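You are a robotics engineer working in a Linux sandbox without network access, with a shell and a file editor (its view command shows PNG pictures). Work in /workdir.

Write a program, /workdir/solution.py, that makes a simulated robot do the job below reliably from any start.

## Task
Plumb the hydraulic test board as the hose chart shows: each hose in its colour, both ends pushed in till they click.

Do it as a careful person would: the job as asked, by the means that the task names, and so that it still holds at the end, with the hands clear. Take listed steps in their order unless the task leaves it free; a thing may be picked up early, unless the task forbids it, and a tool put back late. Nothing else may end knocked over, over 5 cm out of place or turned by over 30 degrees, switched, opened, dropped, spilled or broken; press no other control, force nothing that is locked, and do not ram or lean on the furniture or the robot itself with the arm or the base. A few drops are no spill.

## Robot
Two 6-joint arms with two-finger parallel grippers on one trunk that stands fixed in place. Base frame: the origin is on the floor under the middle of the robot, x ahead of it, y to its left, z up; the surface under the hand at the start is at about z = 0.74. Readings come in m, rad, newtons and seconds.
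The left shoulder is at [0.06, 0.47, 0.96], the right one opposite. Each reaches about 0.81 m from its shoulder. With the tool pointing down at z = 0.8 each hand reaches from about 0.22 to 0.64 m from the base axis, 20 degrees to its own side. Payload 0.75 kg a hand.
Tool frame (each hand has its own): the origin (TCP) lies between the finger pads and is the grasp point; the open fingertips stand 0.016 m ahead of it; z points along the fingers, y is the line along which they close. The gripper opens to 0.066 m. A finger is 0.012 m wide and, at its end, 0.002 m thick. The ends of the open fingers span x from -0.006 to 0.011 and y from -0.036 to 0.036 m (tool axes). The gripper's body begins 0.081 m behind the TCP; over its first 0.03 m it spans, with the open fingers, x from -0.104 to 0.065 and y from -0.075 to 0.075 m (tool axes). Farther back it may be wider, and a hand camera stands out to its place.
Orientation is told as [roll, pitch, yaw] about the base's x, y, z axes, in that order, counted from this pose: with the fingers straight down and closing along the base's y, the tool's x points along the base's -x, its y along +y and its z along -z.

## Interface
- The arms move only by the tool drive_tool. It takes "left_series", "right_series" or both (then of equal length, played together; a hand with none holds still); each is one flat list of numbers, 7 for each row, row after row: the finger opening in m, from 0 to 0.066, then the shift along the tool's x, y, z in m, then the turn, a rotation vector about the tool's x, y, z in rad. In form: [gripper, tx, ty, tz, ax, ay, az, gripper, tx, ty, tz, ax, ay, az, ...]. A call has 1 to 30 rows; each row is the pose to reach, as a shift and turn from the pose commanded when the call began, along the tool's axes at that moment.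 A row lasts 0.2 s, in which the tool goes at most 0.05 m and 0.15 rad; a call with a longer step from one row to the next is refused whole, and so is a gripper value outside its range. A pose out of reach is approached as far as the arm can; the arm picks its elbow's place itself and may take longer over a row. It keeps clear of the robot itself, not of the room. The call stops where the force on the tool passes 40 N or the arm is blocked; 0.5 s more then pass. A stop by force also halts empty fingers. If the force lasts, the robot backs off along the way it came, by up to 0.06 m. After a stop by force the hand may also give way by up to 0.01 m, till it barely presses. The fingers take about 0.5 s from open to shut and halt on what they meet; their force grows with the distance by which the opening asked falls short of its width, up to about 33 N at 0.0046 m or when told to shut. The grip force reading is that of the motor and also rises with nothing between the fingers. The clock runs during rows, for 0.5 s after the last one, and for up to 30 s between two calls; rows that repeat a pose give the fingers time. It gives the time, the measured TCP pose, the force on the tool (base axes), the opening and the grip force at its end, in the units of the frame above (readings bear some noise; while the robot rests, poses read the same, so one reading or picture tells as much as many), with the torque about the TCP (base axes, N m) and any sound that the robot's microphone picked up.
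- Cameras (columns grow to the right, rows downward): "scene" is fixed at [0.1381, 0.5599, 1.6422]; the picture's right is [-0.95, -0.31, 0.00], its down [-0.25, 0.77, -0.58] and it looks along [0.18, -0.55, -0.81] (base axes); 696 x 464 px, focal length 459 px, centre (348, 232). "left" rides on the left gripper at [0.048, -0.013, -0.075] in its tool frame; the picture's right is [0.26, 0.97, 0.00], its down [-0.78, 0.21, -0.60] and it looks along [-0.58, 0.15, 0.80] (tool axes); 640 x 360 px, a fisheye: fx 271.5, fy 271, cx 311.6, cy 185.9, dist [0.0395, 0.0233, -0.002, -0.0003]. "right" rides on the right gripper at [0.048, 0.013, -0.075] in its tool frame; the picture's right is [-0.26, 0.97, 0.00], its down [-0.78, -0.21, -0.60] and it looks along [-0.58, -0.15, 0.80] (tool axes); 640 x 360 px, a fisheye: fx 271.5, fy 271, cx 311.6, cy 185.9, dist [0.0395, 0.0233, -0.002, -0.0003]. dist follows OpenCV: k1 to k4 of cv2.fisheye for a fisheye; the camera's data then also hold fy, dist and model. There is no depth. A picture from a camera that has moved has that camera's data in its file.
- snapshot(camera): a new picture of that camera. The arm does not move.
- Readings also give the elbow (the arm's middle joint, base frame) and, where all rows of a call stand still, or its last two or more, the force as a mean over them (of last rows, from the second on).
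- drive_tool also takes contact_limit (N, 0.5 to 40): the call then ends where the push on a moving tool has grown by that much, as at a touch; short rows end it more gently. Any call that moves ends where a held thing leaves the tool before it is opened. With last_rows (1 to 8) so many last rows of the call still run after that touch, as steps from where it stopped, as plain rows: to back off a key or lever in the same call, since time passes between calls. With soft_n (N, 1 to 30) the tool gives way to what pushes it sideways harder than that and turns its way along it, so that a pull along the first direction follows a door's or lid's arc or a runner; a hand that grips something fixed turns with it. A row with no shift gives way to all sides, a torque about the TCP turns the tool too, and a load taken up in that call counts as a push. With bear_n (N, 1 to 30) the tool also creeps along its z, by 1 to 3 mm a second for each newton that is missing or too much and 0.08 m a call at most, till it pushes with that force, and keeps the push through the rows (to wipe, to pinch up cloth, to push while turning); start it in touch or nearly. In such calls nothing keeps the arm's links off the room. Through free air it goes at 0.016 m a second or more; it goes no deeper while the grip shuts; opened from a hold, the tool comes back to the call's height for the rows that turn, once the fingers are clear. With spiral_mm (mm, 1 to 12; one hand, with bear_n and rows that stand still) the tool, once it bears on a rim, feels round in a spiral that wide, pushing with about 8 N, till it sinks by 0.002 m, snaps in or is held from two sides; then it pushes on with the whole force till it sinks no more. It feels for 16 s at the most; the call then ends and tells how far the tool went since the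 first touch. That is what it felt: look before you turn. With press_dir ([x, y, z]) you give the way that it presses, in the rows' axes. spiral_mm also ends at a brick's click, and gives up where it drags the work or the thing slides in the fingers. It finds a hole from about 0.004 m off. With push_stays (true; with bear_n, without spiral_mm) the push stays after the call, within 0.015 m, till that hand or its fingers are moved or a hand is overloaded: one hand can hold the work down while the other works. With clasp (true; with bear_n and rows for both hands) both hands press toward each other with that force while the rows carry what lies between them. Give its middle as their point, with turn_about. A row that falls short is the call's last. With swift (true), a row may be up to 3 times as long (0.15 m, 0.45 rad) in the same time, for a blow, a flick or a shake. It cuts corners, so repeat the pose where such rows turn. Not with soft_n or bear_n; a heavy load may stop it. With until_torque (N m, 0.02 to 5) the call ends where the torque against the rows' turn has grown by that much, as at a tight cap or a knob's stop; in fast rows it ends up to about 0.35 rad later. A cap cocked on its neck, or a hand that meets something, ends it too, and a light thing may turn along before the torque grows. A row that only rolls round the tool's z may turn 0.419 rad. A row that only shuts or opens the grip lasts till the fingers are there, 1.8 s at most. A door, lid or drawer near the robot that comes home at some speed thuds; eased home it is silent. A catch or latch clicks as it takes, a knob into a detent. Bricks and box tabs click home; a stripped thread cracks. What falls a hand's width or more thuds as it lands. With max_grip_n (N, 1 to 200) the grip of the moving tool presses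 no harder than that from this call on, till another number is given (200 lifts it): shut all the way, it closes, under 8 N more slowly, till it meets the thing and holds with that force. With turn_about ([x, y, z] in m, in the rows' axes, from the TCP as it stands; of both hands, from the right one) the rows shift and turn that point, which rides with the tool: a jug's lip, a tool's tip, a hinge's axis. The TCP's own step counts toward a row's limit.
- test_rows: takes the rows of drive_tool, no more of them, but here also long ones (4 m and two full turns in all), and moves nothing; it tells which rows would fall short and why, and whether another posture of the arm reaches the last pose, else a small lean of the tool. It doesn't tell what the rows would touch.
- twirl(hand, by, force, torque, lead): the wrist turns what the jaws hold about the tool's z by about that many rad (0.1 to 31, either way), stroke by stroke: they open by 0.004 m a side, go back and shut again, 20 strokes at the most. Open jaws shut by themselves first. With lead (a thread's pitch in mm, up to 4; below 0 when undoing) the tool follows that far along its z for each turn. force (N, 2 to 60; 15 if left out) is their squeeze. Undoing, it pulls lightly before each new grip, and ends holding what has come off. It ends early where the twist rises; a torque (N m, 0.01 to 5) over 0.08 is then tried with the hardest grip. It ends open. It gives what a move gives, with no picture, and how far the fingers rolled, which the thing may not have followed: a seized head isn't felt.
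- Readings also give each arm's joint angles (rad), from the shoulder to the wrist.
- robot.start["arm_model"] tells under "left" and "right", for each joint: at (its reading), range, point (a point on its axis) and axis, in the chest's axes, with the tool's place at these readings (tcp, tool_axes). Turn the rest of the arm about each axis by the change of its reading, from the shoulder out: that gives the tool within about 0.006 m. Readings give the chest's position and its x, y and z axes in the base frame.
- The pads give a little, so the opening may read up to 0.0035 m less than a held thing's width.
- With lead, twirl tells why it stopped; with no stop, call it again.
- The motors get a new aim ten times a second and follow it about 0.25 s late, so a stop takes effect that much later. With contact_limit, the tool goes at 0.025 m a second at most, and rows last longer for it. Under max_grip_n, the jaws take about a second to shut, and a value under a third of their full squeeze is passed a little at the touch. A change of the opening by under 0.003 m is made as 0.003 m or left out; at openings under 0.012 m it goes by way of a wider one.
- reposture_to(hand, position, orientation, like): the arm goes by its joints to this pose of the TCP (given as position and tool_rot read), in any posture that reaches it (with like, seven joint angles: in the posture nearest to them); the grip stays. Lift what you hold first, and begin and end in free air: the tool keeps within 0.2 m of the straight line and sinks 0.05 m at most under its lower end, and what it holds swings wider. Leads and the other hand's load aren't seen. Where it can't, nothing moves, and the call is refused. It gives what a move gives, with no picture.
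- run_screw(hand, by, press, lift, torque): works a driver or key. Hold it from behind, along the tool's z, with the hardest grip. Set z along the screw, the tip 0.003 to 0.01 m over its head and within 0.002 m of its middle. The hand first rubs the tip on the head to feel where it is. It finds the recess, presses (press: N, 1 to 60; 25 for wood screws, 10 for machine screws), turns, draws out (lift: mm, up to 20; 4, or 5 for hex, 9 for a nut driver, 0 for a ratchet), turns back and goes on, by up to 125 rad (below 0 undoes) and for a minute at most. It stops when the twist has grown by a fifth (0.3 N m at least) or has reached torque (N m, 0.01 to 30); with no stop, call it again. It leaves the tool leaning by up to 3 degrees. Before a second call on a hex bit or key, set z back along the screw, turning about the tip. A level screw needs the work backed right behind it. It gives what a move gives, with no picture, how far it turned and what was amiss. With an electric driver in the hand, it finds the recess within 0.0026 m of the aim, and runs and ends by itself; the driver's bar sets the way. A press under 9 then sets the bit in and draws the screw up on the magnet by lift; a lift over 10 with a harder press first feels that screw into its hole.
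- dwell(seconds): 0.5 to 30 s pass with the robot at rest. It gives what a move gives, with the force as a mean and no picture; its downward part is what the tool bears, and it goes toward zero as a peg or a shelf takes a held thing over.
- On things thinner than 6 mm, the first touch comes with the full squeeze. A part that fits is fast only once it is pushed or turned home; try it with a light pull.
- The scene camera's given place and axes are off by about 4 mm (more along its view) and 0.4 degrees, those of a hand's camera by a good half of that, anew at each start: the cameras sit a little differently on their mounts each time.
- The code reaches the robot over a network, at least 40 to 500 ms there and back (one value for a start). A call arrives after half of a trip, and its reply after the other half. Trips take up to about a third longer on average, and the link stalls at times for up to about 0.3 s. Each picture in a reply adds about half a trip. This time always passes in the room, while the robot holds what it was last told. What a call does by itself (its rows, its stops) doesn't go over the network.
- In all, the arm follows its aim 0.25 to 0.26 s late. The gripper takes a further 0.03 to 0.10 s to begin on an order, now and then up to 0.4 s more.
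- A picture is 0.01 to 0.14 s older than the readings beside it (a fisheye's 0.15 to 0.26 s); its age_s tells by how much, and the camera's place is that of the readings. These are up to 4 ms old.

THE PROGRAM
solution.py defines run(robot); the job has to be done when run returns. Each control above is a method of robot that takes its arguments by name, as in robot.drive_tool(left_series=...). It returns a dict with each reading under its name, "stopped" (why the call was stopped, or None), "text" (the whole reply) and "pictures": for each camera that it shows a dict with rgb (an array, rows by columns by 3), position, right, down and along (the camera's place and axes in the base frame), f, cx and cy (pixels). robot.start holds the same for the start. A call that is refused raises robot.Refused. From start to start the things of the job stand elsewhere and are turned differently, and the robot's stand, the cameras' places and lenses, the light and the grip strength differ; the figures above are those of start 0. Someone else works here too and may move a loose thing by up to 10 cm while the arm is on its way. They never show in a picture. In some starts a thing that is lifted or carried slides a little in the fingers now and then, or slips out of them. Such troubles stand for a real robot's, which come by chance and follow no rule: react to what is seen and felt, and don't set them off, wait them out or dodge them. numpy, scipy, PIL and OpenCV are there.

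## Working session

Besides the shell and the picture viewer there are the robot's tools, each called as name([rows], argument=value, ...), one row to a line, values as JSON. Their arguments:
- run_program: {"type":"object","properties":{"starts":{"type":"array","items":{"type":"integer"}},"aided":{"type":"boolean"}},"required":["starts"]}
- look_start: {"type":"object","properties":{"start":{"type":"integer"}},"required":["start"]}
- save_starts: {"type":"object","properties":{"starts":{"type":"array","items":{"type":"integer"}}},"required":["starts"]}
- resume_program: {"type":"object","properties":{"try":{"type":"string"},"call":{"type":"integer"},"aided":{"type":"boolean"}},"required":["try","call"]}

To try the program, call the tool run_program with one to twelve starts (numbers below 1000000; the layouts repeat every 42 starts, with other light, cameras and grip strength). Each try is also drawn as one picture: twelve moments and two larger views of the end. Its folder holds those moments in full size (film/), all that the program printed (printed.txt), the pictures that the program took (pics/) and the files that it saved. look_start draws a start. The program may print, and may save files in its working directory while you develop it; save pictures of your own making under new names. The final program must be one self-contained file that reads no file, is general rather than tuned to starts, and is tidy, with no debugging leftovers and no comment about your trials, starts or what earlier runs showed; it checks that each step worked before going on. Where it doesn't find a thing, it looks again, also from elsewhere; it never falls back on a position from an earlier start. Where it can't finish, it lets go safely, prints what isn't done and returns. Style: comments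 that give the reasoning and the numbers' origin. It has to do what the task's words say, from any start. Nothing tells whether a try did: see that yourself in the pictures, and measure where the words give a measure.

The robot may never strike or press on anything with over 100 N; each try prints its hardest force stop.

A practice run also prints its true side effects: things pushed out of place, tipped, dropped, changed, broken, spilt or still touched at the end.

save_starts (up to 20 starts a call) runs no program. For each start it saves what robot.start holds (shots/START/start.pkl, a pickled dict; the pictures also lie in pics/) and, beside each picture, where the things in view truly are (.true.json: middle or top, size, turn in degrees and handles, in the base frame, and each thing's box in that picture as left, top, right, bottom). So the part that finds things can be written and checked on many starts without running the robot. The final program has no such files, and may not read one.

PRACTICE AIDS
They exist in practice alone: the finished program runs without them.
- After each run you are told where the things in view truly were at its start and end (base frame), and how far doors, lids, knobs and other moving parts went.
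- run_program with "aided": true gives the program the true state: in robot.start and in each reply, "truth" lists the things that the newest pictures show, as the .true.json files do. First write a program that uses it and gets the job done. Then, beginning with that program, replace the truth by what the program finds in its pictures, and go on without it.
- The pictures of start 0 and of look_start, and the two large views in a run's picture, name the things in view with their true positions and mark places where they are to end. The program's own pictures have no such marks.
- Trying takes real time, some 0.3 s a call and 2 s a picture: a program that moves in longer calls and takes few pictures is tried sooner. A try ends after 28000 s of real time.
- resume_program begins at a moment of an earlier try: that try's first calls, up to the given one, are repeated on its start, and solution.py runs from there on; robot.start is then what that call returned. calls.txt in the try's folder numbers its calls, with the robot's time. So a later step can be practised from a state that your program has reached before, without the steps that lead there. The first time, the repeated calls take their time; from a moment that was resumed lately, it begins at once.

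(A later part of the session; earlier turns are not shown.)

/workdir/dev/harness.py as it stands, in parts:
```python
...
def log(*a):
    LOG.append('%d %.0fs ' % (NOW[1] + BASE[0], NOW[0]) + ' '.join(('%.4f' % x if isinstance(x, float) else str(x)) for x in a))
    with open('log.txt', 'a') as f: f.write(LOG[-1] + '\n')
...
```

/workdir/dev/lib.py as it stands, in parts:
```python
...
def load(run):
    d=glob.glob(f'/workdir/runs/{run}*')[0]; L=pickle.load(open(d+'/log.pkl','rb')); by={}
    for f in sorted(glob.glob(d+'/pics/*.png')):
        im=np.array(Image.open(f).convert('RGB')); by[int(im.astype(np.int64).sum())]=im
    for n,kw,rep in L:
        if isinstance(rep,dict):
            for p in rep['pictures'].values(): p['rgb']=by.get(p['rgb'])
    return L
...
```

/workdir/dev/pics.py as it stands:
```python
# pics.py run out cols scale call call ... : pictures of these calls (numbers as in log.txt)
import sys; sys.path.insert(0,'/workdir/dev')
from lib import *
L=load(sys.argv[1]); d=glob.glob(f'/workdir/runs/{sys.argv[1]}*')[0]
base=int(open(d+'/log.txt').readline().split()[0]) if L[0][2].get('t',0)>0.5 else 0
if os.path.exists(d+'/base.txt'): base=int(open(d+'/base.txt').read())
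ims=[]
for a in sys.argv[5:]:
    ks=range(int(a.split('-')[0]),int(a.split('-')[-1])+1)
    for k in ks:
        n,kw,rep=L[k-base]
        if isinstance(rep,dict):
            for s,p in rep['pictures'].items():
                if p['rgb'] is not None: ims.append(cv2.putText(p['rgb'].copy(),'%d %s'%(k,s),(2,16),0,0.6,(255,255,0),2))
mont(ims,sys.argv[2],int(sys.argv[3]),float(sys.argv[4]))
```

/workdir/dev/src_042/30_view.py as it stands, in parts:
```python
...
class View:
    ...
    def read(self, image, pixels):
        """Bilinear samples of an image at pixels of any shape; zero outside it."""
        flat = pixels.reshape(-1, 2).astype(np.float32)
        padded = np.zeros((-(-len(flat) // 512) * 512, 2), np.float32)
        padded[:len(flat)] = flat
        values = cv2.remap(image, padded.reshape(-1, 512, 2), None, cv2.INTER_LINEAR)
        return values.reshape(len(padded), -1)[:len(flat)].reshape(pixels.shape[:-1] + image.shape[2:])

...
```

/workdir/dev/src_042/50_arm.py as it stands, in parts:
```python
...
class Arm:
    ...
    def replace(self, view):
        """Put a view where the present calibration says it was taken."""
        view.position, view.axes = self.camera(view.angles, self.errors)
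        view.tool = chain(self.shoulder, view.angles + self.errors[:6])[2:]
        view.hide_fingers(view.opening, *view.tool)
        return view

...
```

```bash
cd /workdir/dev; python - <<'E'
import pickle
L=pickle.load(open('../runs/047_start127/log.pkl','rb'))
for k in range(53,104):
    r=L[k][2]
    for t in r.get('truth',[]):
        if t['name']=='red hose': print(k,{a:b for a,b in t.items() if a!='name'})
E
python pics.py 047_start127 ../v/a.png 3 0.75 53 55 56 64 65 66
```

```text
53 {'centre': [0.525, 0.203, 0.751], 'corners': [[0.398, 0.193, 0.767], [0.398, 0.193, 0.767], [0.653, 0.215, 0.746], [0.653, 0.215, 0.746]], 'top_z': 0.767}
54 {'centre': [0.678, 0.218, 0.959], 'corners': [[0.604, 0.214, 1.028], [0.604, 0.214, 1.028], [0.73, 0.223, 0.844], [0.73, 0.223, 0.844]], 'top_z': 1.044}
55 {'centre': [0.674, 0.218, 0.956], 'corners': [[0.604, 0.214, 1.028], [0.604, 0.214, 1.028], [0.719, 0.222, 0.838], [0.719, 0.222, 0.838]], 'top_z': 1.043}
56 {'centre': [0.669, 0.217, 0.953], 'corners': [[0.604, 0.214, 1.028], [0.604, 0.214, 1.028], [0.708, 0.221, 0.833], [0.708, 0.221, 0.833]], 'top_z': 1.043}
57 {'centre': [0.665, 0.217, 0.951], 'corners': [[0.604, 0.213, 1.028], [0.604, 0.213, 1.028], [0.698, 0.22, 0.829], [0.698, 0.22, 0.829]], 'top_z': 1.043}
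58 {'centre': [0.662, 0.216, 0.949], 'corners': [[0.604, 0.213, 1.028], [0.604, 0.213, 1.028], [0.691, 0.219, 0.826], [0.691, 0.219, 0.826]], 'top_z': 1.043}
59 {'centre': [0.659, 0.216, 0.948], 'corners': [[0.604, 0.213, 1.028], [0.604, 0.213, 1.028], [0.685, 0.218, 0.824], [0.685, 0.218, 0.824]], 'top_z': 1.043}
60 {'centre': [0.658, 0.216, 0.947], 'corners': [[0.604, 0.213, 1.028], [0.604, 0.213, 1.028], [0.681, 0.218, 0.823], [0.681, 0.218, 0.823]], 'top_z': 1.043}
61 {'centre': [0.656, 0.216, 0.946], 'corners': [[0.605, 0.213, 1.028], [0.605, 0.213, 1.028], [0.678, 0.217, 0.822], [0.678, 0.217, 0.822]], 'top_z': 1.043}
62 {'centre': [0.654, 0.215, 0.946], 'corners': [[0.605, 0.213, 1.028], [0.605, 0.213, 1.028], [0.674, 0.217, 0.821], [0.674, 0.217, 0.826]], 'top_z': 1.043}
63 {'centre': [0.351, 0.258, 0.883], 'corners': [[0.298, 0.256, 0.982], [0.398, 0.244, 0.768], [0.398, 0.244, 0.768], [0.298, 0.256, 0.982]], 'top_z': 0.985}
64 {'centre': [0.351, 0.259, 0.883], 'corners': [[0.298, 0.256, 0.982], [0.398, 0.244, 0.767], [0.398, 0.244, 0.767], [0.298, 0.256, 0.982]], 'top_z': 0.985}
65 {'centre': [0.351, 0.258, 0.883], 'corners': [[0.298, 0.256, 0.982], [0.397, 0.244, 0.767], [0.397, 0.244, 0.767], [0.298, 0.256, 0.982]], 'top_z': 0.985}
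66 {'centre': [0.351, 0.258, 0.883], 'corners': [[0.298, 0.256, 0.982], [0.397, 0.244, 0.767], [0.397, 0.244, 0.767], [0.298, 0.256, 0.982]], 'top_z': 0.985}
67 {'centre': [0.351, 0.258, 0.883], 'corners': [[0.298, 0.256, 0.982], [0.397, 0.244, 0.767], [0.397, 0.244, 0.767], [0.298, 0.256, 0.982]], 'top_z': 0.985}
68 {'centre': [0.351, 0.258, 0.883], 'corners': [[0.298, 0.256, 0.982], [0.397, 0.244, 0.767], [0.397, 0.244, 0.767], [0.298, 0.256, 0.982]], 'top_z': 0.985}
69 {'centre': [0.351, 0.258, 0.883], 'corners': [[0.298, 0.256, 0.982], [0.397, 0.244, 0.767], [0.397, 0.244, 0.767], [0.298, 0.256, 0.982]], 'top_z': 0.985}
70 {'centre': [0.351, 0.258, 0.883], 'corners': [[0.298, 0.257, 0.982], [0.397, 0.244, 0.767], [0.397, 0.244, 0.767], [0.298, 0.257, 0.982]], 'top_z': 0.985}
71 {'centre': [0.351, 0.258, 0.883], 'corners': [[0.298, 0.257, 0.982], [0.397, 0.244, 0.767], [0.397, 0.244, 0.767], [0.298, 0.257, 0.982]], 'top_z': 0.985}
72 {'centre': [0.351, 0.258, 0.883], 'corners': [[0.298, 0.257, 0.982], [0.397, 0.244, 0.767], [0.397, 0.244, 0.767], [0.298, 0.257, 0.982]], 'top_z': 0.985}
73 {'centre': [0.351, 0.258, 0.883], 'corners': [[0.298, 0.257, 0.982], [0.397, 0.244, 0.767], [0.397, 0.244, 0.767], [0.298, 0.257, 0.982]], 'top_z': 0.985}
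74 {'centre': [0.351, 0.258, 0.883], 'corners': [[0.298, 0.257, 0.982], [0.397, 0.244, 0.767], [0.397, 0.244, 0.767], [0.298, 0.257, 0.982]], 'top_z': 0.985}
75 {'centre': [0.351, 0.258, 0.883], 'corners': [[0.298, 0.257, 0.982], [0.397, 0.244, 0.767], [0.397, 0.244, 0.767], [0.298, 0.257, 0.982]], 'top_z': 0.985}
76 {'centre': [0.35, 0.259, 0.883], 'corners': [[0.297, 0.257, 0.982], [0.397, 0.244, 0.767], [0.397, 0.244, 0.767], [0.297, 0.257, 0.982]], 'top_z': 0.985}
77 {'centre': [0.35, 0.258, 0.883], 'corners': [[0.297, 0.257, 0.982], [0.397, 0.244, 0.767], [0.397, 0.244, 0.767], [0.297, 0.257, 0.982]], 'top_z': 0.985}
78 {'centre': [0.35, 0.258, 0.883], 'corners': [[0.297, 0.257, 0.982], [0.397, 0.244, 0.767], [0.397, 0.244, 0.767], [0.297, 0.257, 0.982]], 'top_z': 0.985}
79 {'centre': [0.35, 0.258, 0.883], 'corners': [[0.297, 0.257, 0.982], [0.397, 0.244, 0.767], [0.397, 0.244, 0.767], [0.297, 0.257, 0.982]], 'top_z': 0.985}
80 {'centre': [0.35, 0.258, 0.883], 'corners': [[0.297, 0.257, 0.982], [0.397, 0.244, 0.767], [0.397, 0.244, 0.767], [0.297, 0.257, 0.982]], 'top_z': 0.985}
81 {'centre': [0.35, 0.258, 0.883], 'corners': [[0.297, 0.257, 0.982], [0.397, 0.244, 0.767], [0.397, 0.244, 0.767], [0.297, 0.257, 0.982]], 'top_z': 0.985}
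82 {'centre': [0.35, 0.258, 0.883], 'corners': [[0.297, 0.257, 0.982], [0.397, 0.244, 0.767], [0.397, 0.244, 0.767], [0.297, 0.257, 0.982]], 'top_z': 0.985}
83 {'centre': [0.35, 0.258, 0.883], 'corners': [[0.297, 0.257, 0.982], [0.397, 0.244, 0.767], [0.397, 0.244, 0.767], [0.297, 0.257, 0.982]], 'top_z': 0.985}
84 {'centre': [0.35, 0.258, 0.883], 'corners': [[0.297, 0.257, 0.982], [0.397, 0.244, 0.768], [0.397, 0.244, 0.768], [0.297, 0.257, 0.982]], 'top_z': 0.985}
85 {'centre': [0.35, 0.258, 0.883], 'corners': [[0.297, 0.257, 0.982], [0.397, 0.244, 0.768], [0.397, 0.244, 0.768], [0.297, 0.257, 0.982]], 'top_z': 0.985}
86 {'centre': [0.35, 0.258, 0.883], 'corners': [[0.297, 0.257, 0.982], [0.397, 0.244, 0.768], [0.397, 0.244, 0.768], [0.297, 0.257, 0.982]], 'top_z': 0.985}
87 {'centre': [0.35, 0.258, 0.883], 'corners': [[0.297, 0.257, 0.982], [0.397, 0.244, 0.768], [0.397, 0.244, 0.768], [0.297, 0.257, 0.982]], 'top_z': 0.985}
88 {'centre': [0.35, 0.258, 0.883], 'corners': [[0.297, 0.257, 0.982], [0.397, 0.244, 0.768], [0.397, 0.244, 0.768], [0.297, 0.257, 0.982]], 'top_z': 0.985}
89 {'centre': [0.35, 0.258, 0.883], 'corners': [[0.297, 0.257, 0.982], [0.397, 0.244, 0.768], [0.397, 0.244, 0.768], [0.297, 0.257, 0.982]], 'top_z': 0.985}
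90 {'centre': [0.35, 0.258, 0.883], 'corners': [[0.297, 0.257, 0.982], [0.397, 0.244, 0.768], [0.397, 0.244, 0.768], [0.297, 0.257, 0.982]], 'top_z': 0.985}
91 {'centre': [0.35, 0.258, 0.883], 'corners': [[0.297, 0.257, 0.982], [0.397, 0.244, 0.768], [0.397, 0.244, 0.768], [0.297, 0.257, 0.982]], 'top_z': 0.985}
92 {'centre': [0.35, 0.257, 0.883], 'corners': [[0.296, 0.257, 0.982], [0.396, 0.243, 0.767], [0.396, 0.243, 0.767], [0.296, 0.257, 0.982]], 'top_z': 0.985}
93 {'centre': [0.35, 0.257, 0.883], 'corners': [[0.296, 0.257, 0.982], [0.396, 0.243, 0.767], [0.396, 0.243, 0.767], [0.296, 0.257, 0.982]], 'top_z': 0.985}
94 {'centre': [0.35, 0.257, 0.883], 'corners': [[0.296, 0.257, 0.982], [0.396, 0.243, 0.767], [0.396, 0.243, 0.767], [0.296, 0.257, 0.982]], 'top_z': 0.985}
95 {'centre': [0.35, 0.257, 0.883], 'corners': [[0.296, 0.257, 0.982], [0.396, 0.243, 0.767], [0.396, 0.243, 0.767], [0.296, 0.257, 0.982]], 'top_z': 0.985}
96 {'centre': [0.35, 0.257, 0.883], 'corners': [[0.296, 0.257, 0.982], [0.396, 0.243, 0.767], [0.396, 0.243, 0.767], [0.296, 0.257, 0.982]], 'top_z': 0.985}
97 {'centre': [0.35, 0.257, 0.883], 'corners': [[0.296, 0.257, 0.982], [0.396, 0.243, 0.767], [0.396, 0.243, 0.767], [0.296, 0.257, 0.982]], 'top_z': 0.985}
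98 {'centre': [0.35, 0.257, 0.883], 'corners': [[0.296, 0.257, 0.982], [0.397, 0.243, 0.767], [0.397, 0.243, 0.767], [0.296, 0.257, 0.982]], 'top_z': 0.986}
99 {'centre': [0.35, 0.257, 0.883], 'corners': [[0.296, 0.257, 0.982], [0.397, 0.243, 0.767], [0.397, 0.243, 0.767], [0.296, 0.257, 0.982]], 'top_z': 0.986}
100 {'centre': [0.35, 0.257, 0.883], 'corners': [[0.296, 0.257, 0.982], [0.397, 0.243, 0.767], [0.397, 0.243, 0.767], [0.296, 0.257, 0.982]], 'top_z': 0.986}
101 {'centre': [0.35, 0.257, 0.883], 'corners': [[0.296, 0.257, 0.982], [0.397, 0.243, 0.767], [0.397, 0.243, 0.767], [0.296, 0.257, 0.982]], 'top_z': 0.986}
102 {'centre': [0.35, 0.257, 0.883], 'corners': [[0.296, 0.257, 0.982], [0.397, 0.243, 0.767], [0.397, 0.243, 0.767], [0.296, 0.257, 0.982]], 'top_z': 0.986}
103 {'centre': [0.35, 0.257, 0.883], 'corners': [[0.296, 0.257, 0.982], [0.397, 0.243, 0.767], [0.397, 0.243, 0.767], [0.296, 0.257, 0.982]], 'top_z': 0.986}
```

View /workdir/v/a.png

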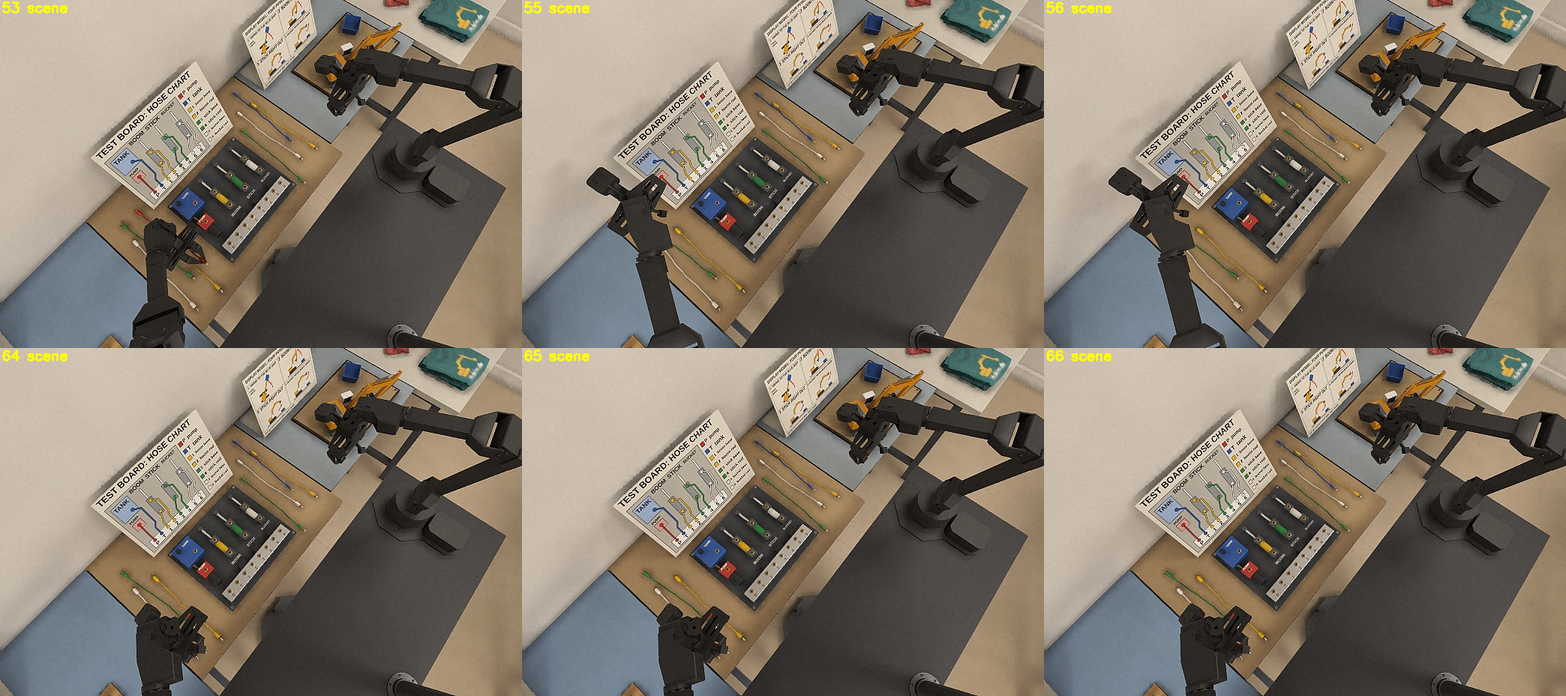

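```bash
cd /workdir/dev; grep -E '^(30[3-9]|3[1-3][0-9]|34[0-6]) ' ../runs/044_start95/log.txt | cut -c1-220; python pics.py 044_start95 ../v/a.png 3 0.8 309-350
```

```text
303 680s   tap    tip 2.2 4.9 0.4 [-1.3  4.2 18. ]
304 683s   tap    tip 2.2 -0.2 -1.6 [ 3.1 -3.5  9.2]
305 685s HEARD snap
305 685s   push   tip 2.7 -0.1 -9.5 [-7.1  7.8 27.4]
308 689s   ck
308 689s == plug yellow boom base anchor 1
313 701s  loose end? ['mid [0.3093 0.1863 0.7479] az 109 dip 7 s 0.71[true [ 0.7 -2.3  0.1] dip 8]', 'mid [0.3272 0.1433 0.7638] az -66 dip 47 s 0.37[true [-17.2  40.7 -15.8] dip 8]']
317 714s   close look mid [0.3091 0.186  0.7473] az 108 dip 5 s 0.70 [true [ 0.9 -2.   0.7] dip 8]
319 719s   above mid [0.309  0.186  0.7474] az 109 dip 4 s 0.74 now 0.77 firm [52. 24.  0.  0.  2.] 0.0240 [-0.95  0.84  1.43  0.16  1.42  0.23]
324 727s   picked mid [0.3089 0.1862 0.7473] az 109 dip 4 s 0.60 [true [-1.9 -3.2  0.7] dip 9] miss [-0.9  2.  -1.7] theta 52.3 back 23.7 n 0.7 y 0.8 w 0.0120
325 729s   port boom base az -95 [-0.72  0.75  1.64  1.7  -0.7  -1.04]
330 741s   hold: slide 2.0 score 0.38 w 0.0120 [true [-0.5 -2.7 -2. ] dip 86]
330 741s   rings 1 [-0.   0.1 -0.2]
331 745s   tap    tip 1.5 5.4 0.3 [-3.3  4.4 16.1]
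332 748s   tap    tip -0.4 0.2 -2.8 [-3.9  3.9 15. ]
333 750s   push   tip 0.2 0.8 -5.7 [-3.1  6.2 29.3]
334 753s   rock   tip -0.1 0.5 -6.1 [ 7.8 -6.1 17. ]
335 756s   rock   tip 0.3 0.2 -8.2 [ 11.4 -12.3  11. ]
336 758s STOPPED left joints allow a turn about the tool's z of: [4.014, -1.92] | stops so far: 1, the hardest at 40 N | stopped in row 4 (left hand): the force on the tool passed its limit at 40 N (the readings are f
337 759s STOPPED left joints allow a turn about the tool's z of: [4.014, -1.92] | stops so far: 2, the hardest at 40 N | stopped in row 3 (left hand): the force on the tool passed its limit at 40 N (the readings are f
337 759s MISS [-0.01  0.05 -0.   -0.03  0.03  0.04]
338 759s   hold: slide 1.0 score 0.39 w 0.0117 [true [-0.1 -3.1  0.4] dip 83]
338 759s   rings 0 [0. 0. 0.]
339 761s STOPPED left joints allow a turn about the tool's z of: [4.014, -1.92] | stops so far: 3, the hardest at 40 N | stopped in row 3 (left hand): the force on the tool passed its limit at 40 N (the readings are f
339 761s   tap    tip -1.6 -0.3 -6.6 [ 3.5 -3.6  0. ]
340 763s STOPPED left joints allow a turn about the tool's z of: [4.014, -1.92] | stops so far: 4, the hardest at 40 N | stopped in row 4 (left hand): the force on the tool passed its limit at 40 N (the readings are f
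340 763s TROUBLE 4.0017 3
341 765s STOPPED left joints allow a turn about the tool's z of: [4.189, -1.92] | stops so far: 5, the hardest at 40 N | stopped in row 3 (left hand): the force on the tool passed its limit at 40 N (the readings are f
341 765s MISS [ 0.25  0.05 -0.01  1.36 -2.04 -1.72]
342 766s STOPPED left joints allow a turn about the tool's z of: [4.189, -1.745] | stops so far: 6, the hardest at 40 N | stopped in row 3 (left hand): the force on the tool passed its limit at 40 N (the readings are 
342 766s MISS [-0.    0.06  0.   -0.06  0.03  0.08]
343 768s STOPPED left joints allow a turn about the tool's z of: [4.189, -1.745] | stops so far: 7, the hardest at 40 N | stopped in row 3 (left hand): the force on the tool passed its limit at 40 N (the readings are 
343 768s MISS [ 0.25  0.04 -0.02  1.41 -2.03 -1.78]
344 770s STOPPED left joints allow a turn about the tool's z of: [4.189, -1.745] | stops so far: 8, the hardest at 40 N | stopped in row 4 (left hand): the force on the tool passed its limit at 40 N (the readings are 
344 770s MISS [-0.    0.06 -0.01 -0.05  0.03  0.06]
346 772s   ck
346 772s == plug yellow boom base anchor 1
```

View /workdir/v/a.png

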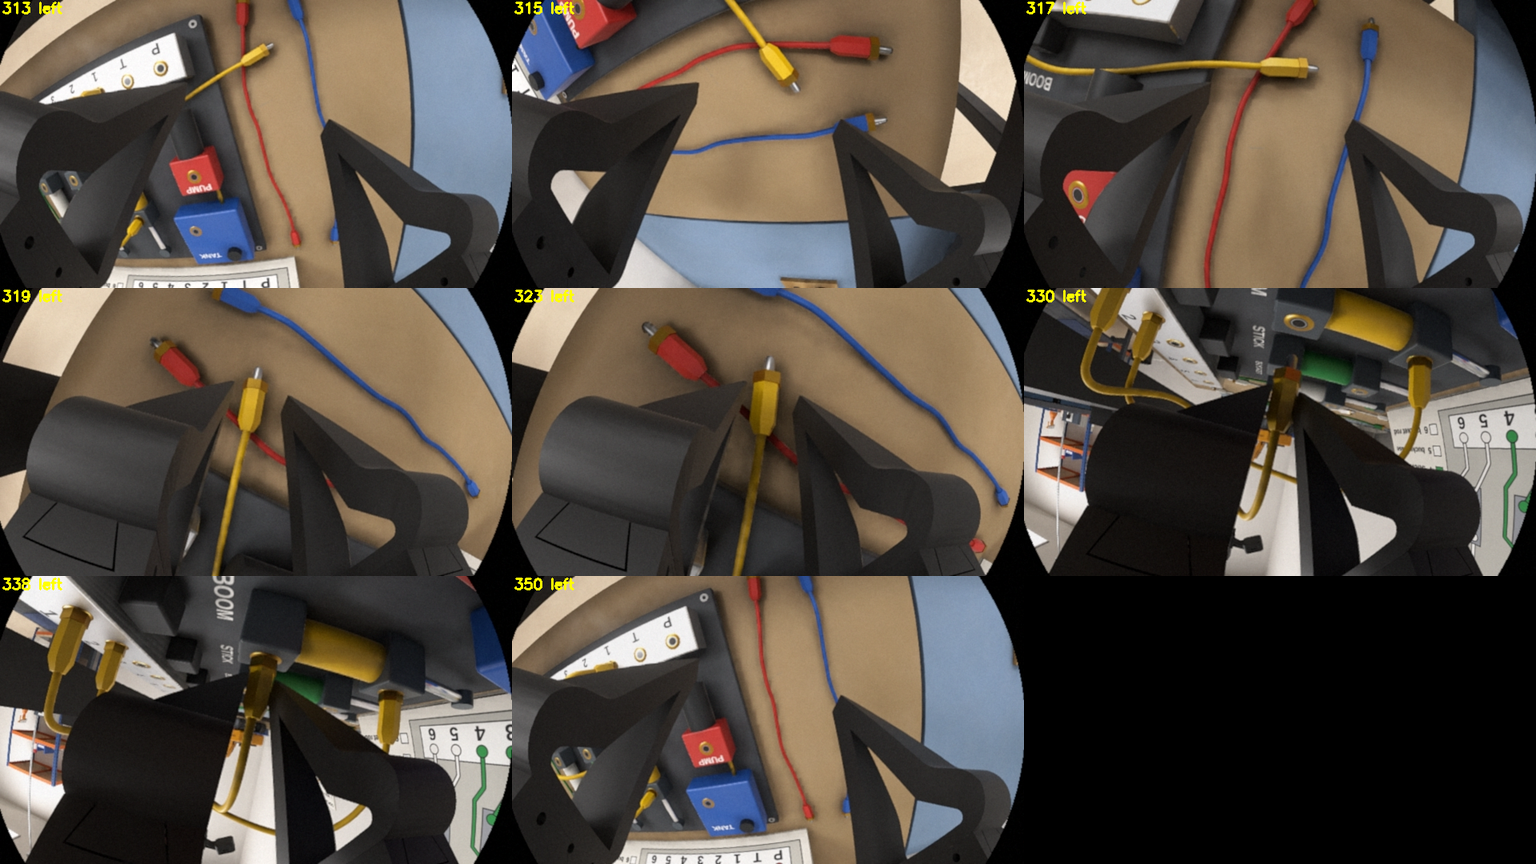

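```bash
cd /workdir/dev; cat > j1.py <<'E'
import re,glob,sys
n=0;ok=0
for d in sorted(glob.glob('/workdir/runs/0[3-9]*')):
    if int(d.split('/')[-1][:3])<int(sys.argv[1]): continue
    try: ls=open(d+'/log.txt').read().split('\n')
    except: continue
    port=''
    for i,l in enumerate(ls):
        w=l.split()[2:]
        if w[:1]==['port']: port=l.split('port ')[1].split(' [')[0]
        if w[:1]==['picked']: pk=re.search(r'theta \S+ back \S+ n \S+',l).group(0)+' w'+l.split()[-1]
        if w[:1]==['hold:']: hold=re.search(r'slide \S+',l).group(0)+' '+(re.search(r'dip \d+',l).group(0) if 'dip' in l else '')
        if w[:1]==['push']:
            n+=1
            if 'snap' in ls[i-1]: ok+=1; continue
            taps=[x for x in ls[max(0,i-17):i] if ' tap ' in x]; rim=max(float(x.split()[6]) for x in taps[-2:])
            s='%s %s %-19s %s %s | tap %s |'%(d[-11:],l.split()[0],port,pk,hold,' '.join('%.1f'%v for v in (float(taps[-1].split()[4]),float(taps[-1].split()[5]),float(taps[-1].split()[6])-rim)))
            for x in ls[i:i+8]:
                w=x.split()[2:]
                if w[:1] in(['push'],['rock']): s+=' %s %s %s %.1f F%.0f'%(w[0][0],w[2],w[3],float(w[4])-rim,float(x.split()[-1].strip('[]') or x.split()[-2]))
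                elif w[:1]==['HEARD']: s+=' SNAP'
                elif w[:1]==['STOPPED']: s+=' STOP'
                elif w[:1]==['hold:']: s+=' slide '+w[2]; break
                elif w[:1]==['ck']: break
            print(s)
print(n,ok)
E
python j1.py 41
```

```text
041_start42 292 1 az -85            theta 50.9 back 21.9 n 0.7 w0.0122 slide 0.5 dip 89 | tap 2.0 0.1 -2.7 | p 3.5 0.8 -5.6 F33 SNAP r -0.1 0.6 -11.5 F12
041_start43 370 boom base az -95    theta 51.8 back 24.4 n 2.1 w0.0107 slide 3.5 dip 72 | tap 0.3 -2.7 -0.1 | p 5.5 -3.8 -5.4 F24 r 3.9 -8.0 -12.2 F11 r 2.3 -8.4 -13.1 F13 slide -6.5
041_start44 299 1 az -80            theta 53.1 back 25.3 n 1.6 w0.0121 slide 0.5 dip 87 | tap 4.2 -0.5 -2.3 | p 5.8 0.1 -5.2 F33 r 6.5 0.2 -6.1 F15 r 6.6 0.2 -6.4 F25 slide -0.5
041_start44 311 1 az -80            theta 53.1 back 25.3 n 1.6 w0.0121 slide -0.5 dip 80 | tap 4.9 -0.5 -1.7 | p 7.4 0.1 -4.0 F32 r 7.6 0.1 -5.0 F16 r 7.7 0.2 -5.0 F29
041_start44 445 P az -90            theta 52.3 back 25.4 n 0.0 w0.0121 slide -1.0 dip 84 | tap 0.4 -0.2 -3.2 | p 2.3 -0.2 -6.9 F32 r 1.7 -0.2 -8.9 F10 r 1.4 -0.3 -9.1 F12 slide -2.5
041_start45 465 stick rod az 85     theta 51.8 back 23.1 n 2.2 w0.0122 slide 5.0 dip 88 | tap 5.7 0.5 -2.3 | p 8.5 0.2 -4.8 F28 r 10.1 0.6 -7.2 F14 r 9.8 0.7 -7.4 F24 slide -5.5
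041_start46 547 P az -15            theta 52.3 back 23.9 n 0.4 w0.0122 slide 0.0 dip 89 | tap 1.2 0.0 -2.4 | p 3.3 -0.3 -5.9 F29 SNAP r -1.5 -0.3 -12.0 F2
041_start46 632 stick rod az 85     theta 52.3 back 24.5 n 2.9 w0.0122 slide -1.0 dip 84 | tap -0.4 -0.1 -4.3 | p -0.1 -0.7 -6.2 F32 SNAP r -4.1 -0.3 -14.3 F18
041_start46 683 bucket base az 65   theta 55.7 back 24.0 n 4.5 w0.0122 slide -0.5  | tap 0.7 -0.5 -3.8 | p 2.0 -0.9 -4.9 F29 SNAP r -1.9 -0.5 -11.1 F10
041_start46 710 6 az 15             theta 51.7 back 20.6 n 0.5 w0.0122 slide -0.5  | tap 0.9 -0.2 -2.9 | p 3.1 -0.1 -6.3 F28 SNAP r 0.4 -0.5 -10.7 F10
041_start46 736 bucket rod az 85    theta 51.7 back 25.2 n 1.5 w0.0122 slide 0.0  | tap 0.2 -0.4 -3.2 | p 1.3 -0.6 -5.5 F30 r 1.9 -0.3 -8.8 F16 r 0.9 -0.4 -9.1 F25 slide -4.0
041_start46 765 bucket rod az 85    theta 51.9 back 24.9 n 3.4 w0.0122 slide -0.5  | tap 0.1 -0.1 -3.5 | p 0.9 -0.8 -4.9 F27 r 2.1 -0.5 -7.5 F16 r 1.8 -0.5 -7.8 F27 slide -4.0
041_start46 796 bucket rod az 85    theta 52.0 back 23.4 n 4.5 w0.0122 slide -1.0  | tap -0.8 -0.1 -3.8 | p 0.3 -0.8 -6.7 F27 r 0.4 -0.5 -7.4 F16 r 0.3 -0.3 -8.1 F26 slide -2.5
041_start52 596 bucket rod az 85    theta 56.7 back 24.7 n 4.9 w0.0121 slide 0.5  | tap -3.1 0.3 -3.6 | p -3.0 -0.3 -7.5 F30 SNAP r -4.5 0.0 -11.7 F10
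041_start53 526 5 az 80             theta 51.8 back 23.8 n 0.2 w0.0122 slide 0.5  | tap 1.7 -0.0 -4.6 | p 3.8 -0.2 -8.0 F31 SNAP r -0.5 0.3 -13.8 F1
041_start53 554 bucket base az 65   theta 51.9 back 24.3 n 1.9 w0.0122 slide 0.0  | tap 0.7 0.6 -2.1 | p 1.7 0.2 -6.3 F28 SNAP r -1.6 0.4 -11.9 F7
041_start53 581 6 az 80             theta 52.5 back 23.3 n 4.4 w0.0122 slide -0.5  | tap 1.7 0.3 -2.4 | p 2.9 -0.0 -6.5 F32 r 3.3 0.4 -9.2 F7 r 3.2 0.4 -9.1 F21 slide -5.0
041_start53 639 bucket rod az 85    theta 59.8 back 26.7 n 3.0 w0.0122 slide 0.0  | tap 1.9 0.3 -3.4 | p 4.0 0.5 -7.5 F30 r 2.1 0.7 -10.0 F12 r 2.1 0.3 -10.5 F27 slide -6.5
041_start57 415 pump az -85         theta 70.8 back 24.3 n -0.1 w0.0115 slide 0.5 dip 88 | tap 1.0 -0.0 -2.7 | p 1.1 0.1 -7.8 F29 r 1.0 0.0 -10.5 F8 r 1.0 0.0 -10.8 F12 slide -6.0
041_start61 185 3 az -85            theta 52.3 back 23.5 n -0.7 w0.0122 slide -1.0 dip 87 | tap 1.4 0.6 -2.9 | p 1.9 1.2 -7.9 F26 SNAP r -0.6 1.3 -14.1 F13
041_start61 563 bucket base az 60   theta 63.4 back 22.8 n 3.8 w0.0120 slide 0.0  | tap 1.2 -0.0 -2.9 | p 2.7 -0.4 -8.6 F34 SNAP r 1.1 -0.1 -12.4 F21
44_start103 440 P az -95            theta 52.2 back 25.1 n 0.1 w0.0122 slide 0.5 dip 81 | tap 4.8 -1.0 -1.6 | p 6.0 -0.7 -4.8 F34 r 8.3 -0.8 -6.4 F11 r 8.7 -0.8 -6.8 F14 slide -3.0
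044_start84 592 5 az 85             theta 51.9 back 23.0 n -0.5 w0.0122 slide 0.0  | tap 1.7 0.2 -2.5 | p 4.1 -0.0 -6.1 F30 STOP r 4.3 0.2 -6.5 F2 r 4.0 0.1 -6.4 F21 slide -2.5
044_start84 704 bucket rod az 85    theta 56.7 back 23.1 n 3.0 w0.0120 slide 0.0  | tap 1.2 0.4 -2.7 | p 2.3 0.1 -8.0 F26 r 2.2 0.1 -8.1 F17 r 2.1 0.0 -8.3 F25 slide -3.0
044_start84 740 bucket rod az 85    theta 52.1 back 24.7 n 0.6 w0.0122 slide 0.0  | tap 1.0 0.0 -3.2 | p 2.0 -0.4 -6.4 F26 SNAP r -0.3 0.2 -12.1 F12
044_start85 538 stick rod az 85     theta 51.2 back 22.7 n 4.3 w0.0115 slide 0.5 dip 76 | tap 4.2 -0.1 -2.1 | p 6.5 -0.7 -4.7 F31 r 7.6 -0.4 -5.8 F17 r 7.7 -0.3 -5.9 F25 slide -2.5
044_start86 444 pump az -85         theta 52.2 back 25.6 n -1.3 w0.0121 slide 0.0 dip 87 | tap 2.6 0.1 -3.9 | p 3.9 0.3 -6.3 F26 SNAP r 0.4 -0.1 -12.5 F8
044_start88 322 boom base az -100   theta 51.8 back 24.6 n 4.8 w0.0120 slide -1.5 dip 66 | tap 4.7 -0.2 -1.6 | p 10.2 0.1 -8.6 F22 r 11.5 -0.6 -10.2 F8 r 12.3 -0.8 -11.5 F10 slide -4.0
044_start88 658 bucket rod az 85    theta 52.4 back 21.9 n 0.5 w0.0120 slide 0.0  | tap 0.7 -1.0 -2.5 | p 2.2 -1.1 -6.0 F28 r 2.2 -0.8 -8.5 F13 r 2.2 -0.9 -8.7 F26 slide -3.0
044_start89 277 2 az -85            theta 51.5 back 22.3 n 0.3 w0.0122 slide 0.5 dip 90 | tap 0.6 1.1 -0.8 | p 2.4 -0.6 -13.4 F25 r -0.8 -0.8 -13.2 F16 r -1.1 -1.0 -13.2 F14 slide -11.0
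044_start89 497 P az -85            theta 52.4 back 24.9 n -0.3 w0.0122 slide 0.5 dip 87 | tap 3.6 -0.3 -1.3 | p 4.3 0.2 -9.7 F25 SNAP r 1.9 -0.1 -12.4 F17
044_start89 612 4 az 90             theta 51.8 back 20.4 n 0.1 w0.0122 slide -0.5 dip 90 | tap 1.1 -0.2 -2.5 | p 2.2 -0.4 -5.6 F26 SNAP STOP r -2.2 -0.2 -11.5 F4
044_start89 669 5 az 85             theta 52.7 back 23.3 n 1.2 w0.0122 slide 0.0  | tap 0.6 -0.4 -2.6 | p 1.5 -0.5 -6.2 F32 SNAP r -1.0 -0.4 -12.4 F10
044_start89 905 bucket rod az 85    theta 69.5 back 22.5 n -0.4 w0.0118 slide 0.0  | tap -0.4 -0.4 -3.8 | p 0.4 -0.7 -9.1 F29 SNAP r -2.6 -0.2 -15.2 F13
044_start90 307 boom rod az -75     theta 51.7 back 21.4 n 4.2 w0.0106 slide 2.5 dip 85 | tap 4.4 -0.1 -2.6 | p 5.5 0.3 -5.5 F31 STOP r 5.1 0.1 -6.6 F2 r 5.1 -0.0 -6.3 F8 slide -1.0
044_start92 345 boom base az -95    theta 53.3 back 23.5 n 3.4 w0.0122 slide 0.0 dip 82 | tap 2.5 -0.1 -2.8 | p 3.2 0.6 -8.5 F28 r 3.1 0.5 -8.7 F13 r 3.0 0.4 -8.8 F13 slide -3.5
044_start93 275 boom rod az -75     theta 51.6 back 22.3 n 3.7 w0.0120 slide 3.0 dip 90 | tap 1.6 -0.5 -3.1 | p 1.4 0.2 -5.0 F29 SNAP r 1.8 0.2 -9.6 F11
044_start93 602 bucket base az 65   theta 51.7 back 23.2 n 4.5 w0.0114 slide -0.5  | tap 1.4 -0.2 -2.2 | p 3.5 -0.5 -3.2 F33 r 4.9 -0.3 -4.2 F13 r 5.0 -0.3 -4.3 F14 slide -2.5
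044_start93 659 6 az 90             theta 52.0 back 25.0 n -0.1 w0.0122 slide 0.0  | tap 1.3 0.5 -2.5 | p 1.7 -0.1 -7.0 F29 SNAP r 1.5 0.5 -9.2 F15
044_start95 333 boom base az -95    theta 52.3 back 23.7 n 0.7 w0.0120 slide 2.0 dip 86 | tap -0.4 0.2 -3.1 | p 0.2 0.8 -6.0 F29 r -0.1 0.5 -6.4 F17 r 0.3 0.2 -8.5 F11 STOP STOP slide 1.0
044_start95 611 tank az -80         theta 57.2 back 23.4 n -0.3 w0.0122 slide 5.5 dip 77 | tap 0.6 0.4 -2.7 | p 1.4 1.0 -2.0 F35 r 0.2 -0.1 -5.3 F13 r -8.1 -0.2 -14.9 F12 slide -12.0
044_start95 753 stick base az 70    theta 52.2 back 22.6 n 4.9 w0.0117 slide 0.5 dip 89 | tap 0.2 -0.3 -3.7 | p 1.6 -0.9 -6.9 F30 SNAP r 0.0 -0.4 -11.0 F13
044_start95 863 bucket base az 65   theta 52.2 back 24.0 n 2.7 w0.0122 slide 0.5  | tap 0.5 -0.3 -3.4 | p 2.0 -0.5 -6.2 F31 SNAP r -1.1 -0.1 -11.4 F7
044_start95 892 6 az 85             theta 52.3 back 24.8 n 2.9 w0.0122 slide 0.5  | tap 0.1 0.0 -3.0 | p 0.9 -0.5 -6.8 F30 r 1.0 0.0 -9.6 F22 r 1.0 -0.2 -9.9 F25 slide -3.0
044_start97 415 P az -95            theta 57.0 back 25.0 n -0.4 w0.0122 slide -0.5 dip 85 | tap 3.2 -1.1 -2.5 | p 4.2 -0.5 -8.3 F28 SNAP r 3.3 -0.9 -11.4 F8
376 331
```

```bash
cd /workdir/dev; grep -E '^(44[0-9]|45[0-9]|46[0-9]|48[0-9]) ' ../runs/044_start95/log.txt | cut -c1-200; python - <<'E'
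import pickle
L=pickle.load(open('../runs/044_start95/log.pkl','rb')); last=''
for k in range(330,490):
    r=L[k][2]
    if not isinstance(r,dict): continue
    s=str([(t['centre'],t.get('tilt')) for t in r.get('truth',[]) if t['name']=='yellow hose end' and t['centre'][0]<0.43 and t['centre'][1]>-0.01])
    if s!=last and s!='[]': print(k,s); last=s
for k in (335,336,337,339): print(k,L[k][2]['left_ft_force'],L[k][2]['left_torque'],L[k][2]['left_position'],L[k][2]['text'][-420:].replace('\n',' | '))
E
```

```text
441 1024s   draw out 0.002966146 0.027726777 0.03101784
444 1030s   close look mid [0.4374 0.0084 0.7963] az -5 dip 25 s 0.46 [true [17.6 -8.4 -7.3] dip 86]
450 1049s   pull   tip 0.5 0.5 -7.9 [  3.8  -3.7 -18. ]
451 1050s   pull   tip 1.2 0.6 -5.3 [  2.1   0.2 -21.8]
452 1052s HEARD pop
452 1052s   pull   tip 11.9 5.0 19.6 [-0.6  0.3 -6.6]
456 1061s HEARD thud
456 1061s STOPPED left joints allow a turn about the tool's z of: [4.014, -1.92] | heard: thud | stops so far: 8, the hardest at 40 N | stopped in row 5 (left hand): the held thing left the tool; the 
456 1061s MISS [-0.34 -0.34  0.39  0.69 -0.41 -0.45]
458 1067s   dangle mid [0.4988 0.3047 0.9794] az -177 dip 66 s 1.00 [-0.44  0.11  1.76  0.27  0.86 -0.59]
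458 1067s LOST
458 1067s == plug yellow 1 anchor None
462 1074s  near ends yellow []
464 1077s  lookout 0.0600 0.2200 ['mid [ 0.4132 -0.1365  0.7564] az -160 dip -15 s 0.66', 'mid [0.3861 0.0058 0.7942] az 95 dip 50 s 0.66', 'mid [0.3409 0.0326 0.7675] az -50 dip 35 s 0.63']
468 1090s   close look mid [ 0.4424 -0.1422  0.7647] az 157 dip -69 s 0.21 [true [ 12.6 142.2  24.3] dip 86]
468 1090s   draw out -0.004924178 0.01457342 0.040009066
469 1093s TROUBLE 4.3496 3
481 1134s   close look mid [0.3384 0.0495 0.7646] az 8 dip 40 s 0.69 [true [ 0.6 -2.5 -0.6] dip 39]
481 1134s TROUBLE 5.5294 3
484 1147s   above mid [0.3383 0.0495 0.7647] az 8 dip 40 s 0.70 now 0.68 firm [52. 24.  0.  0.  4.] 0.0240 [-0.99  0.76  1.37 -0.04  1.02  2.03]
487 1152s   picked mid [0.3391 0.0497 0.7628] az 8 dip 40 s 0.65 [true [ 0.9 -2.7  2.2] dip 40] miss [-0.6  0.6 -0.4] theta 52.4 back 25.0 n 2.9 y 0.6 w 0.0113
488 1154s   landing [0.329 0.191 0.746]
488 1154s   draw out -0.0042892713 0.20531882 -0.0022984147
489 1158s   dangle mid [0.4603 0.2394 0.9704] az 8 dip 20 s 1.00 [-0.63  0.2   1.63  0.24  1.11  2.27]
489 1158s   port 1 az -85 [-0.89  0.56  2.06  1.03 -0.54 -0.58]
330 [([0.3, 0.021, 0.789], 0), ([0.385, 0.0, 0.816], 4)]
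331 [([0.3, 0.021, 0.789], 0), ([0.39, -0.001, 0.798], 5)]
332 [([0.3, 0.021, 0.789], 0), ([0.385, 0.001, 0.795], 7)]
333 [([0.3, 0.021, 0.789], 0), ([0.385, 0.001, 0.793], 6)]
335 [([0.3, 0.021, 0.789], 0), ([0.385, 0.0, 0.79], 6)]
336 [([0.3, 0.021, 0.789], 0), ([0.385, 0.001, 0.79], 7)]
337 [([0.3, 0.021, 0.789], 0), ([0.385, 0.001, 0.791], 7)]
339 [([0.3, 0.021, 0.789], 0), ([0.384, 0.0, 0.791], 6)]
340 [([0.3, 0.021, 0.789], 0), ([0.385, 0.0, 0.791], 6)]
341 [([0.3, 0.021, 0.789], 0), ([0.385, 0.001, 0.791], 7)]
342 [([0.3, 0.021, 0.789], 0), ([0.385, 0.001, 0.791], 9)]
344 [([0.3, 0.021, 0.789], 0), ([0.385, 0.001, 0.792], 9)]
345 [([0.3, 0.021, 0.789], 0), ([0.385, 0.0, 0.792], 2)]
357 [([0.3, 0.021, 0.789], 0), ([0.385, 0.0, 0.792], 3)]
360 [([0.3, 0.021, 0.789], 0), ([0.385, -0.001, 0.792], 2)]
373 [([0.3, 0.021, 0.789], 0), ([0.386, -0.001, 0.792], 3)]
375 [([0.3, 0.021, 0.789], 0), ([0.385, 0.001, 0.791], 10)]
376 [([0.3, 0.021, 0.789], 0), ([0.386, -0.001, 0.792], 3)]
406 [([0.3, 0.021, 0.789], 0), ([0.386, -0.001, 0.792], 2)]
426 [([0.3, 0.021, 0.789], 0), ([0.385, 0.0, 0.792], 3)]
449 [([0.3, 0.021, 0.789], 2), ([0.385, 0.0, 0.792], 3)]
450 [([0.3, 0.021, 0.789], 1), ([0.385, 0.0, 0.792], 3)]
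451 [([0.3, 0.02, 0.792], 2), ([0.385, 0.0, 0.792], 3)]
452 [([0.305, 0.012, 0.817], 5), ([0.385, 0.0, 0.792], 3)]
453 [([0.304, 0.013, 0.838], 5), ([0.385, 0.0, 0.792], 3)]
454 [([0.336, 0.134, 1.042], 95), ([0.385, 0.0, 0.792], 6)]
455 [([0.369, 0.168, 1.038], 115), ([0.385, 0.001, 0.792], 7)]
456 [([0.341, 0.025, 0.762], 61), ([0.385, -0.001, 0.793], 1)]
469 [([0.341, 0.025, 0.762], 62), ([0.385, -0.001, 0.793], 1)]
475 [([0.339, 0.047, 0.764], 51), ([0.384, -0.001, 0.793], 3)]
485 [([0.34, 0.047, 0.765], 50), ([0.384, -0.001, 0.793], 3)]
487 [([0.34, 0.048, 0.765], 51), ([0.384, -0.001, 0.793], 2)]
488 [([0.339, 0.049, 0.789], 51), ([0.384, -0.001, 0.793], 2)]
489 [([0.355, 0.207, 0.757], 23)]
335 [11.4, -12.3, 11.0] [-0.28, 0.08, -0.33] [0.3817, 0.0044, 0.8035] , 0.012, -0.03] | right_ft_force: [0.8, 0.2, -1.2] | right_torque: [-0.01, -0.01, -0.01] | right_gripper_width: 0.066 | right_grip_force: 0.1 | right_joint angles: [0.182, -0.253, 0.0, 2.114, -0.01, 1.297, 0.213] | right_elbow: [0.0431, -0.473, 1.2651] | left joints allow a turn about the tool's z of: [4.014, -1.92] | chest position: [0.0, -0.0003, 0.9599] | chest axes: [[1.0, 0.0, 0.0001], [0.0, 1.0, 0.0002], [-0.0001, -0.0002, 1.0]]
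336 [-2.7, -1.0, -1.9] [-0.16, 0.08, -0.01] [0.3814, 0.0054, 0.8043] 3] | right_elbow: [0.0431, -0.473, 1.2651] | left joints allow a turn about the tool's z of: [4.014, -1.92] | chest position: [0.0002, -0.0003, 0.9599] | chest axes: [[1.0, 0.0, -0.0001], [0.0, 1.0, 0.0002], [0.0001, -0.0002, 1.0]] | stops so far: 1, the hardest at 40 N | stopped in row 4 (left hand): the force on the tool passed its limit at 40 N (the readings are from after the stop); the commanded pose is now the measured one
337 [2.1, -2.1, -1.5] [0.0, 0.07, -0.27] [0.3818, 0.0052, 0.8047] 3] | right_elbow: [0.0431, -0.473, 1.2651] | left joints allow a turn about the tool's z of: [4.014, -1.92] | chest position: [0.0001, -0.0002, 0.9599] | chest axes: [[1.0, 0.0001, 0.0], [-0.0001, 1.0, 0.0001], [0.0, -0.0001, 1.0]] | stops so far: 2, the hardest at 40 N | stopped in row 3 (left hand): the force on the tool passed its limit at 40 N (the readings are from after the stop); the commanded pose is now the measured one
339 [3.5, -3.6, 0.0] [0.03, 0.15, -0.28] [0.3816, 0.0056, 0.8062] 1, 1.297, 0.213] | right_elbow: [0.0431, -0.473, 1.2651] | left joints allow a turn about the tool's z of: [4.014, -1.92] | chest position: [0.0001, -0.0002, 0.9599] | chest axes: [[1.0, 0.0, 0.0], [0.0, 1.0, 0.0], [0.0, 0.0, 1.0]] | stops so far: 3, the hardest at 40 N | stopped in row 3 (left hand): the force on the tool passed its limit at 40 N (the readings are from after the stop); the commanded pose is now the measured one
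```

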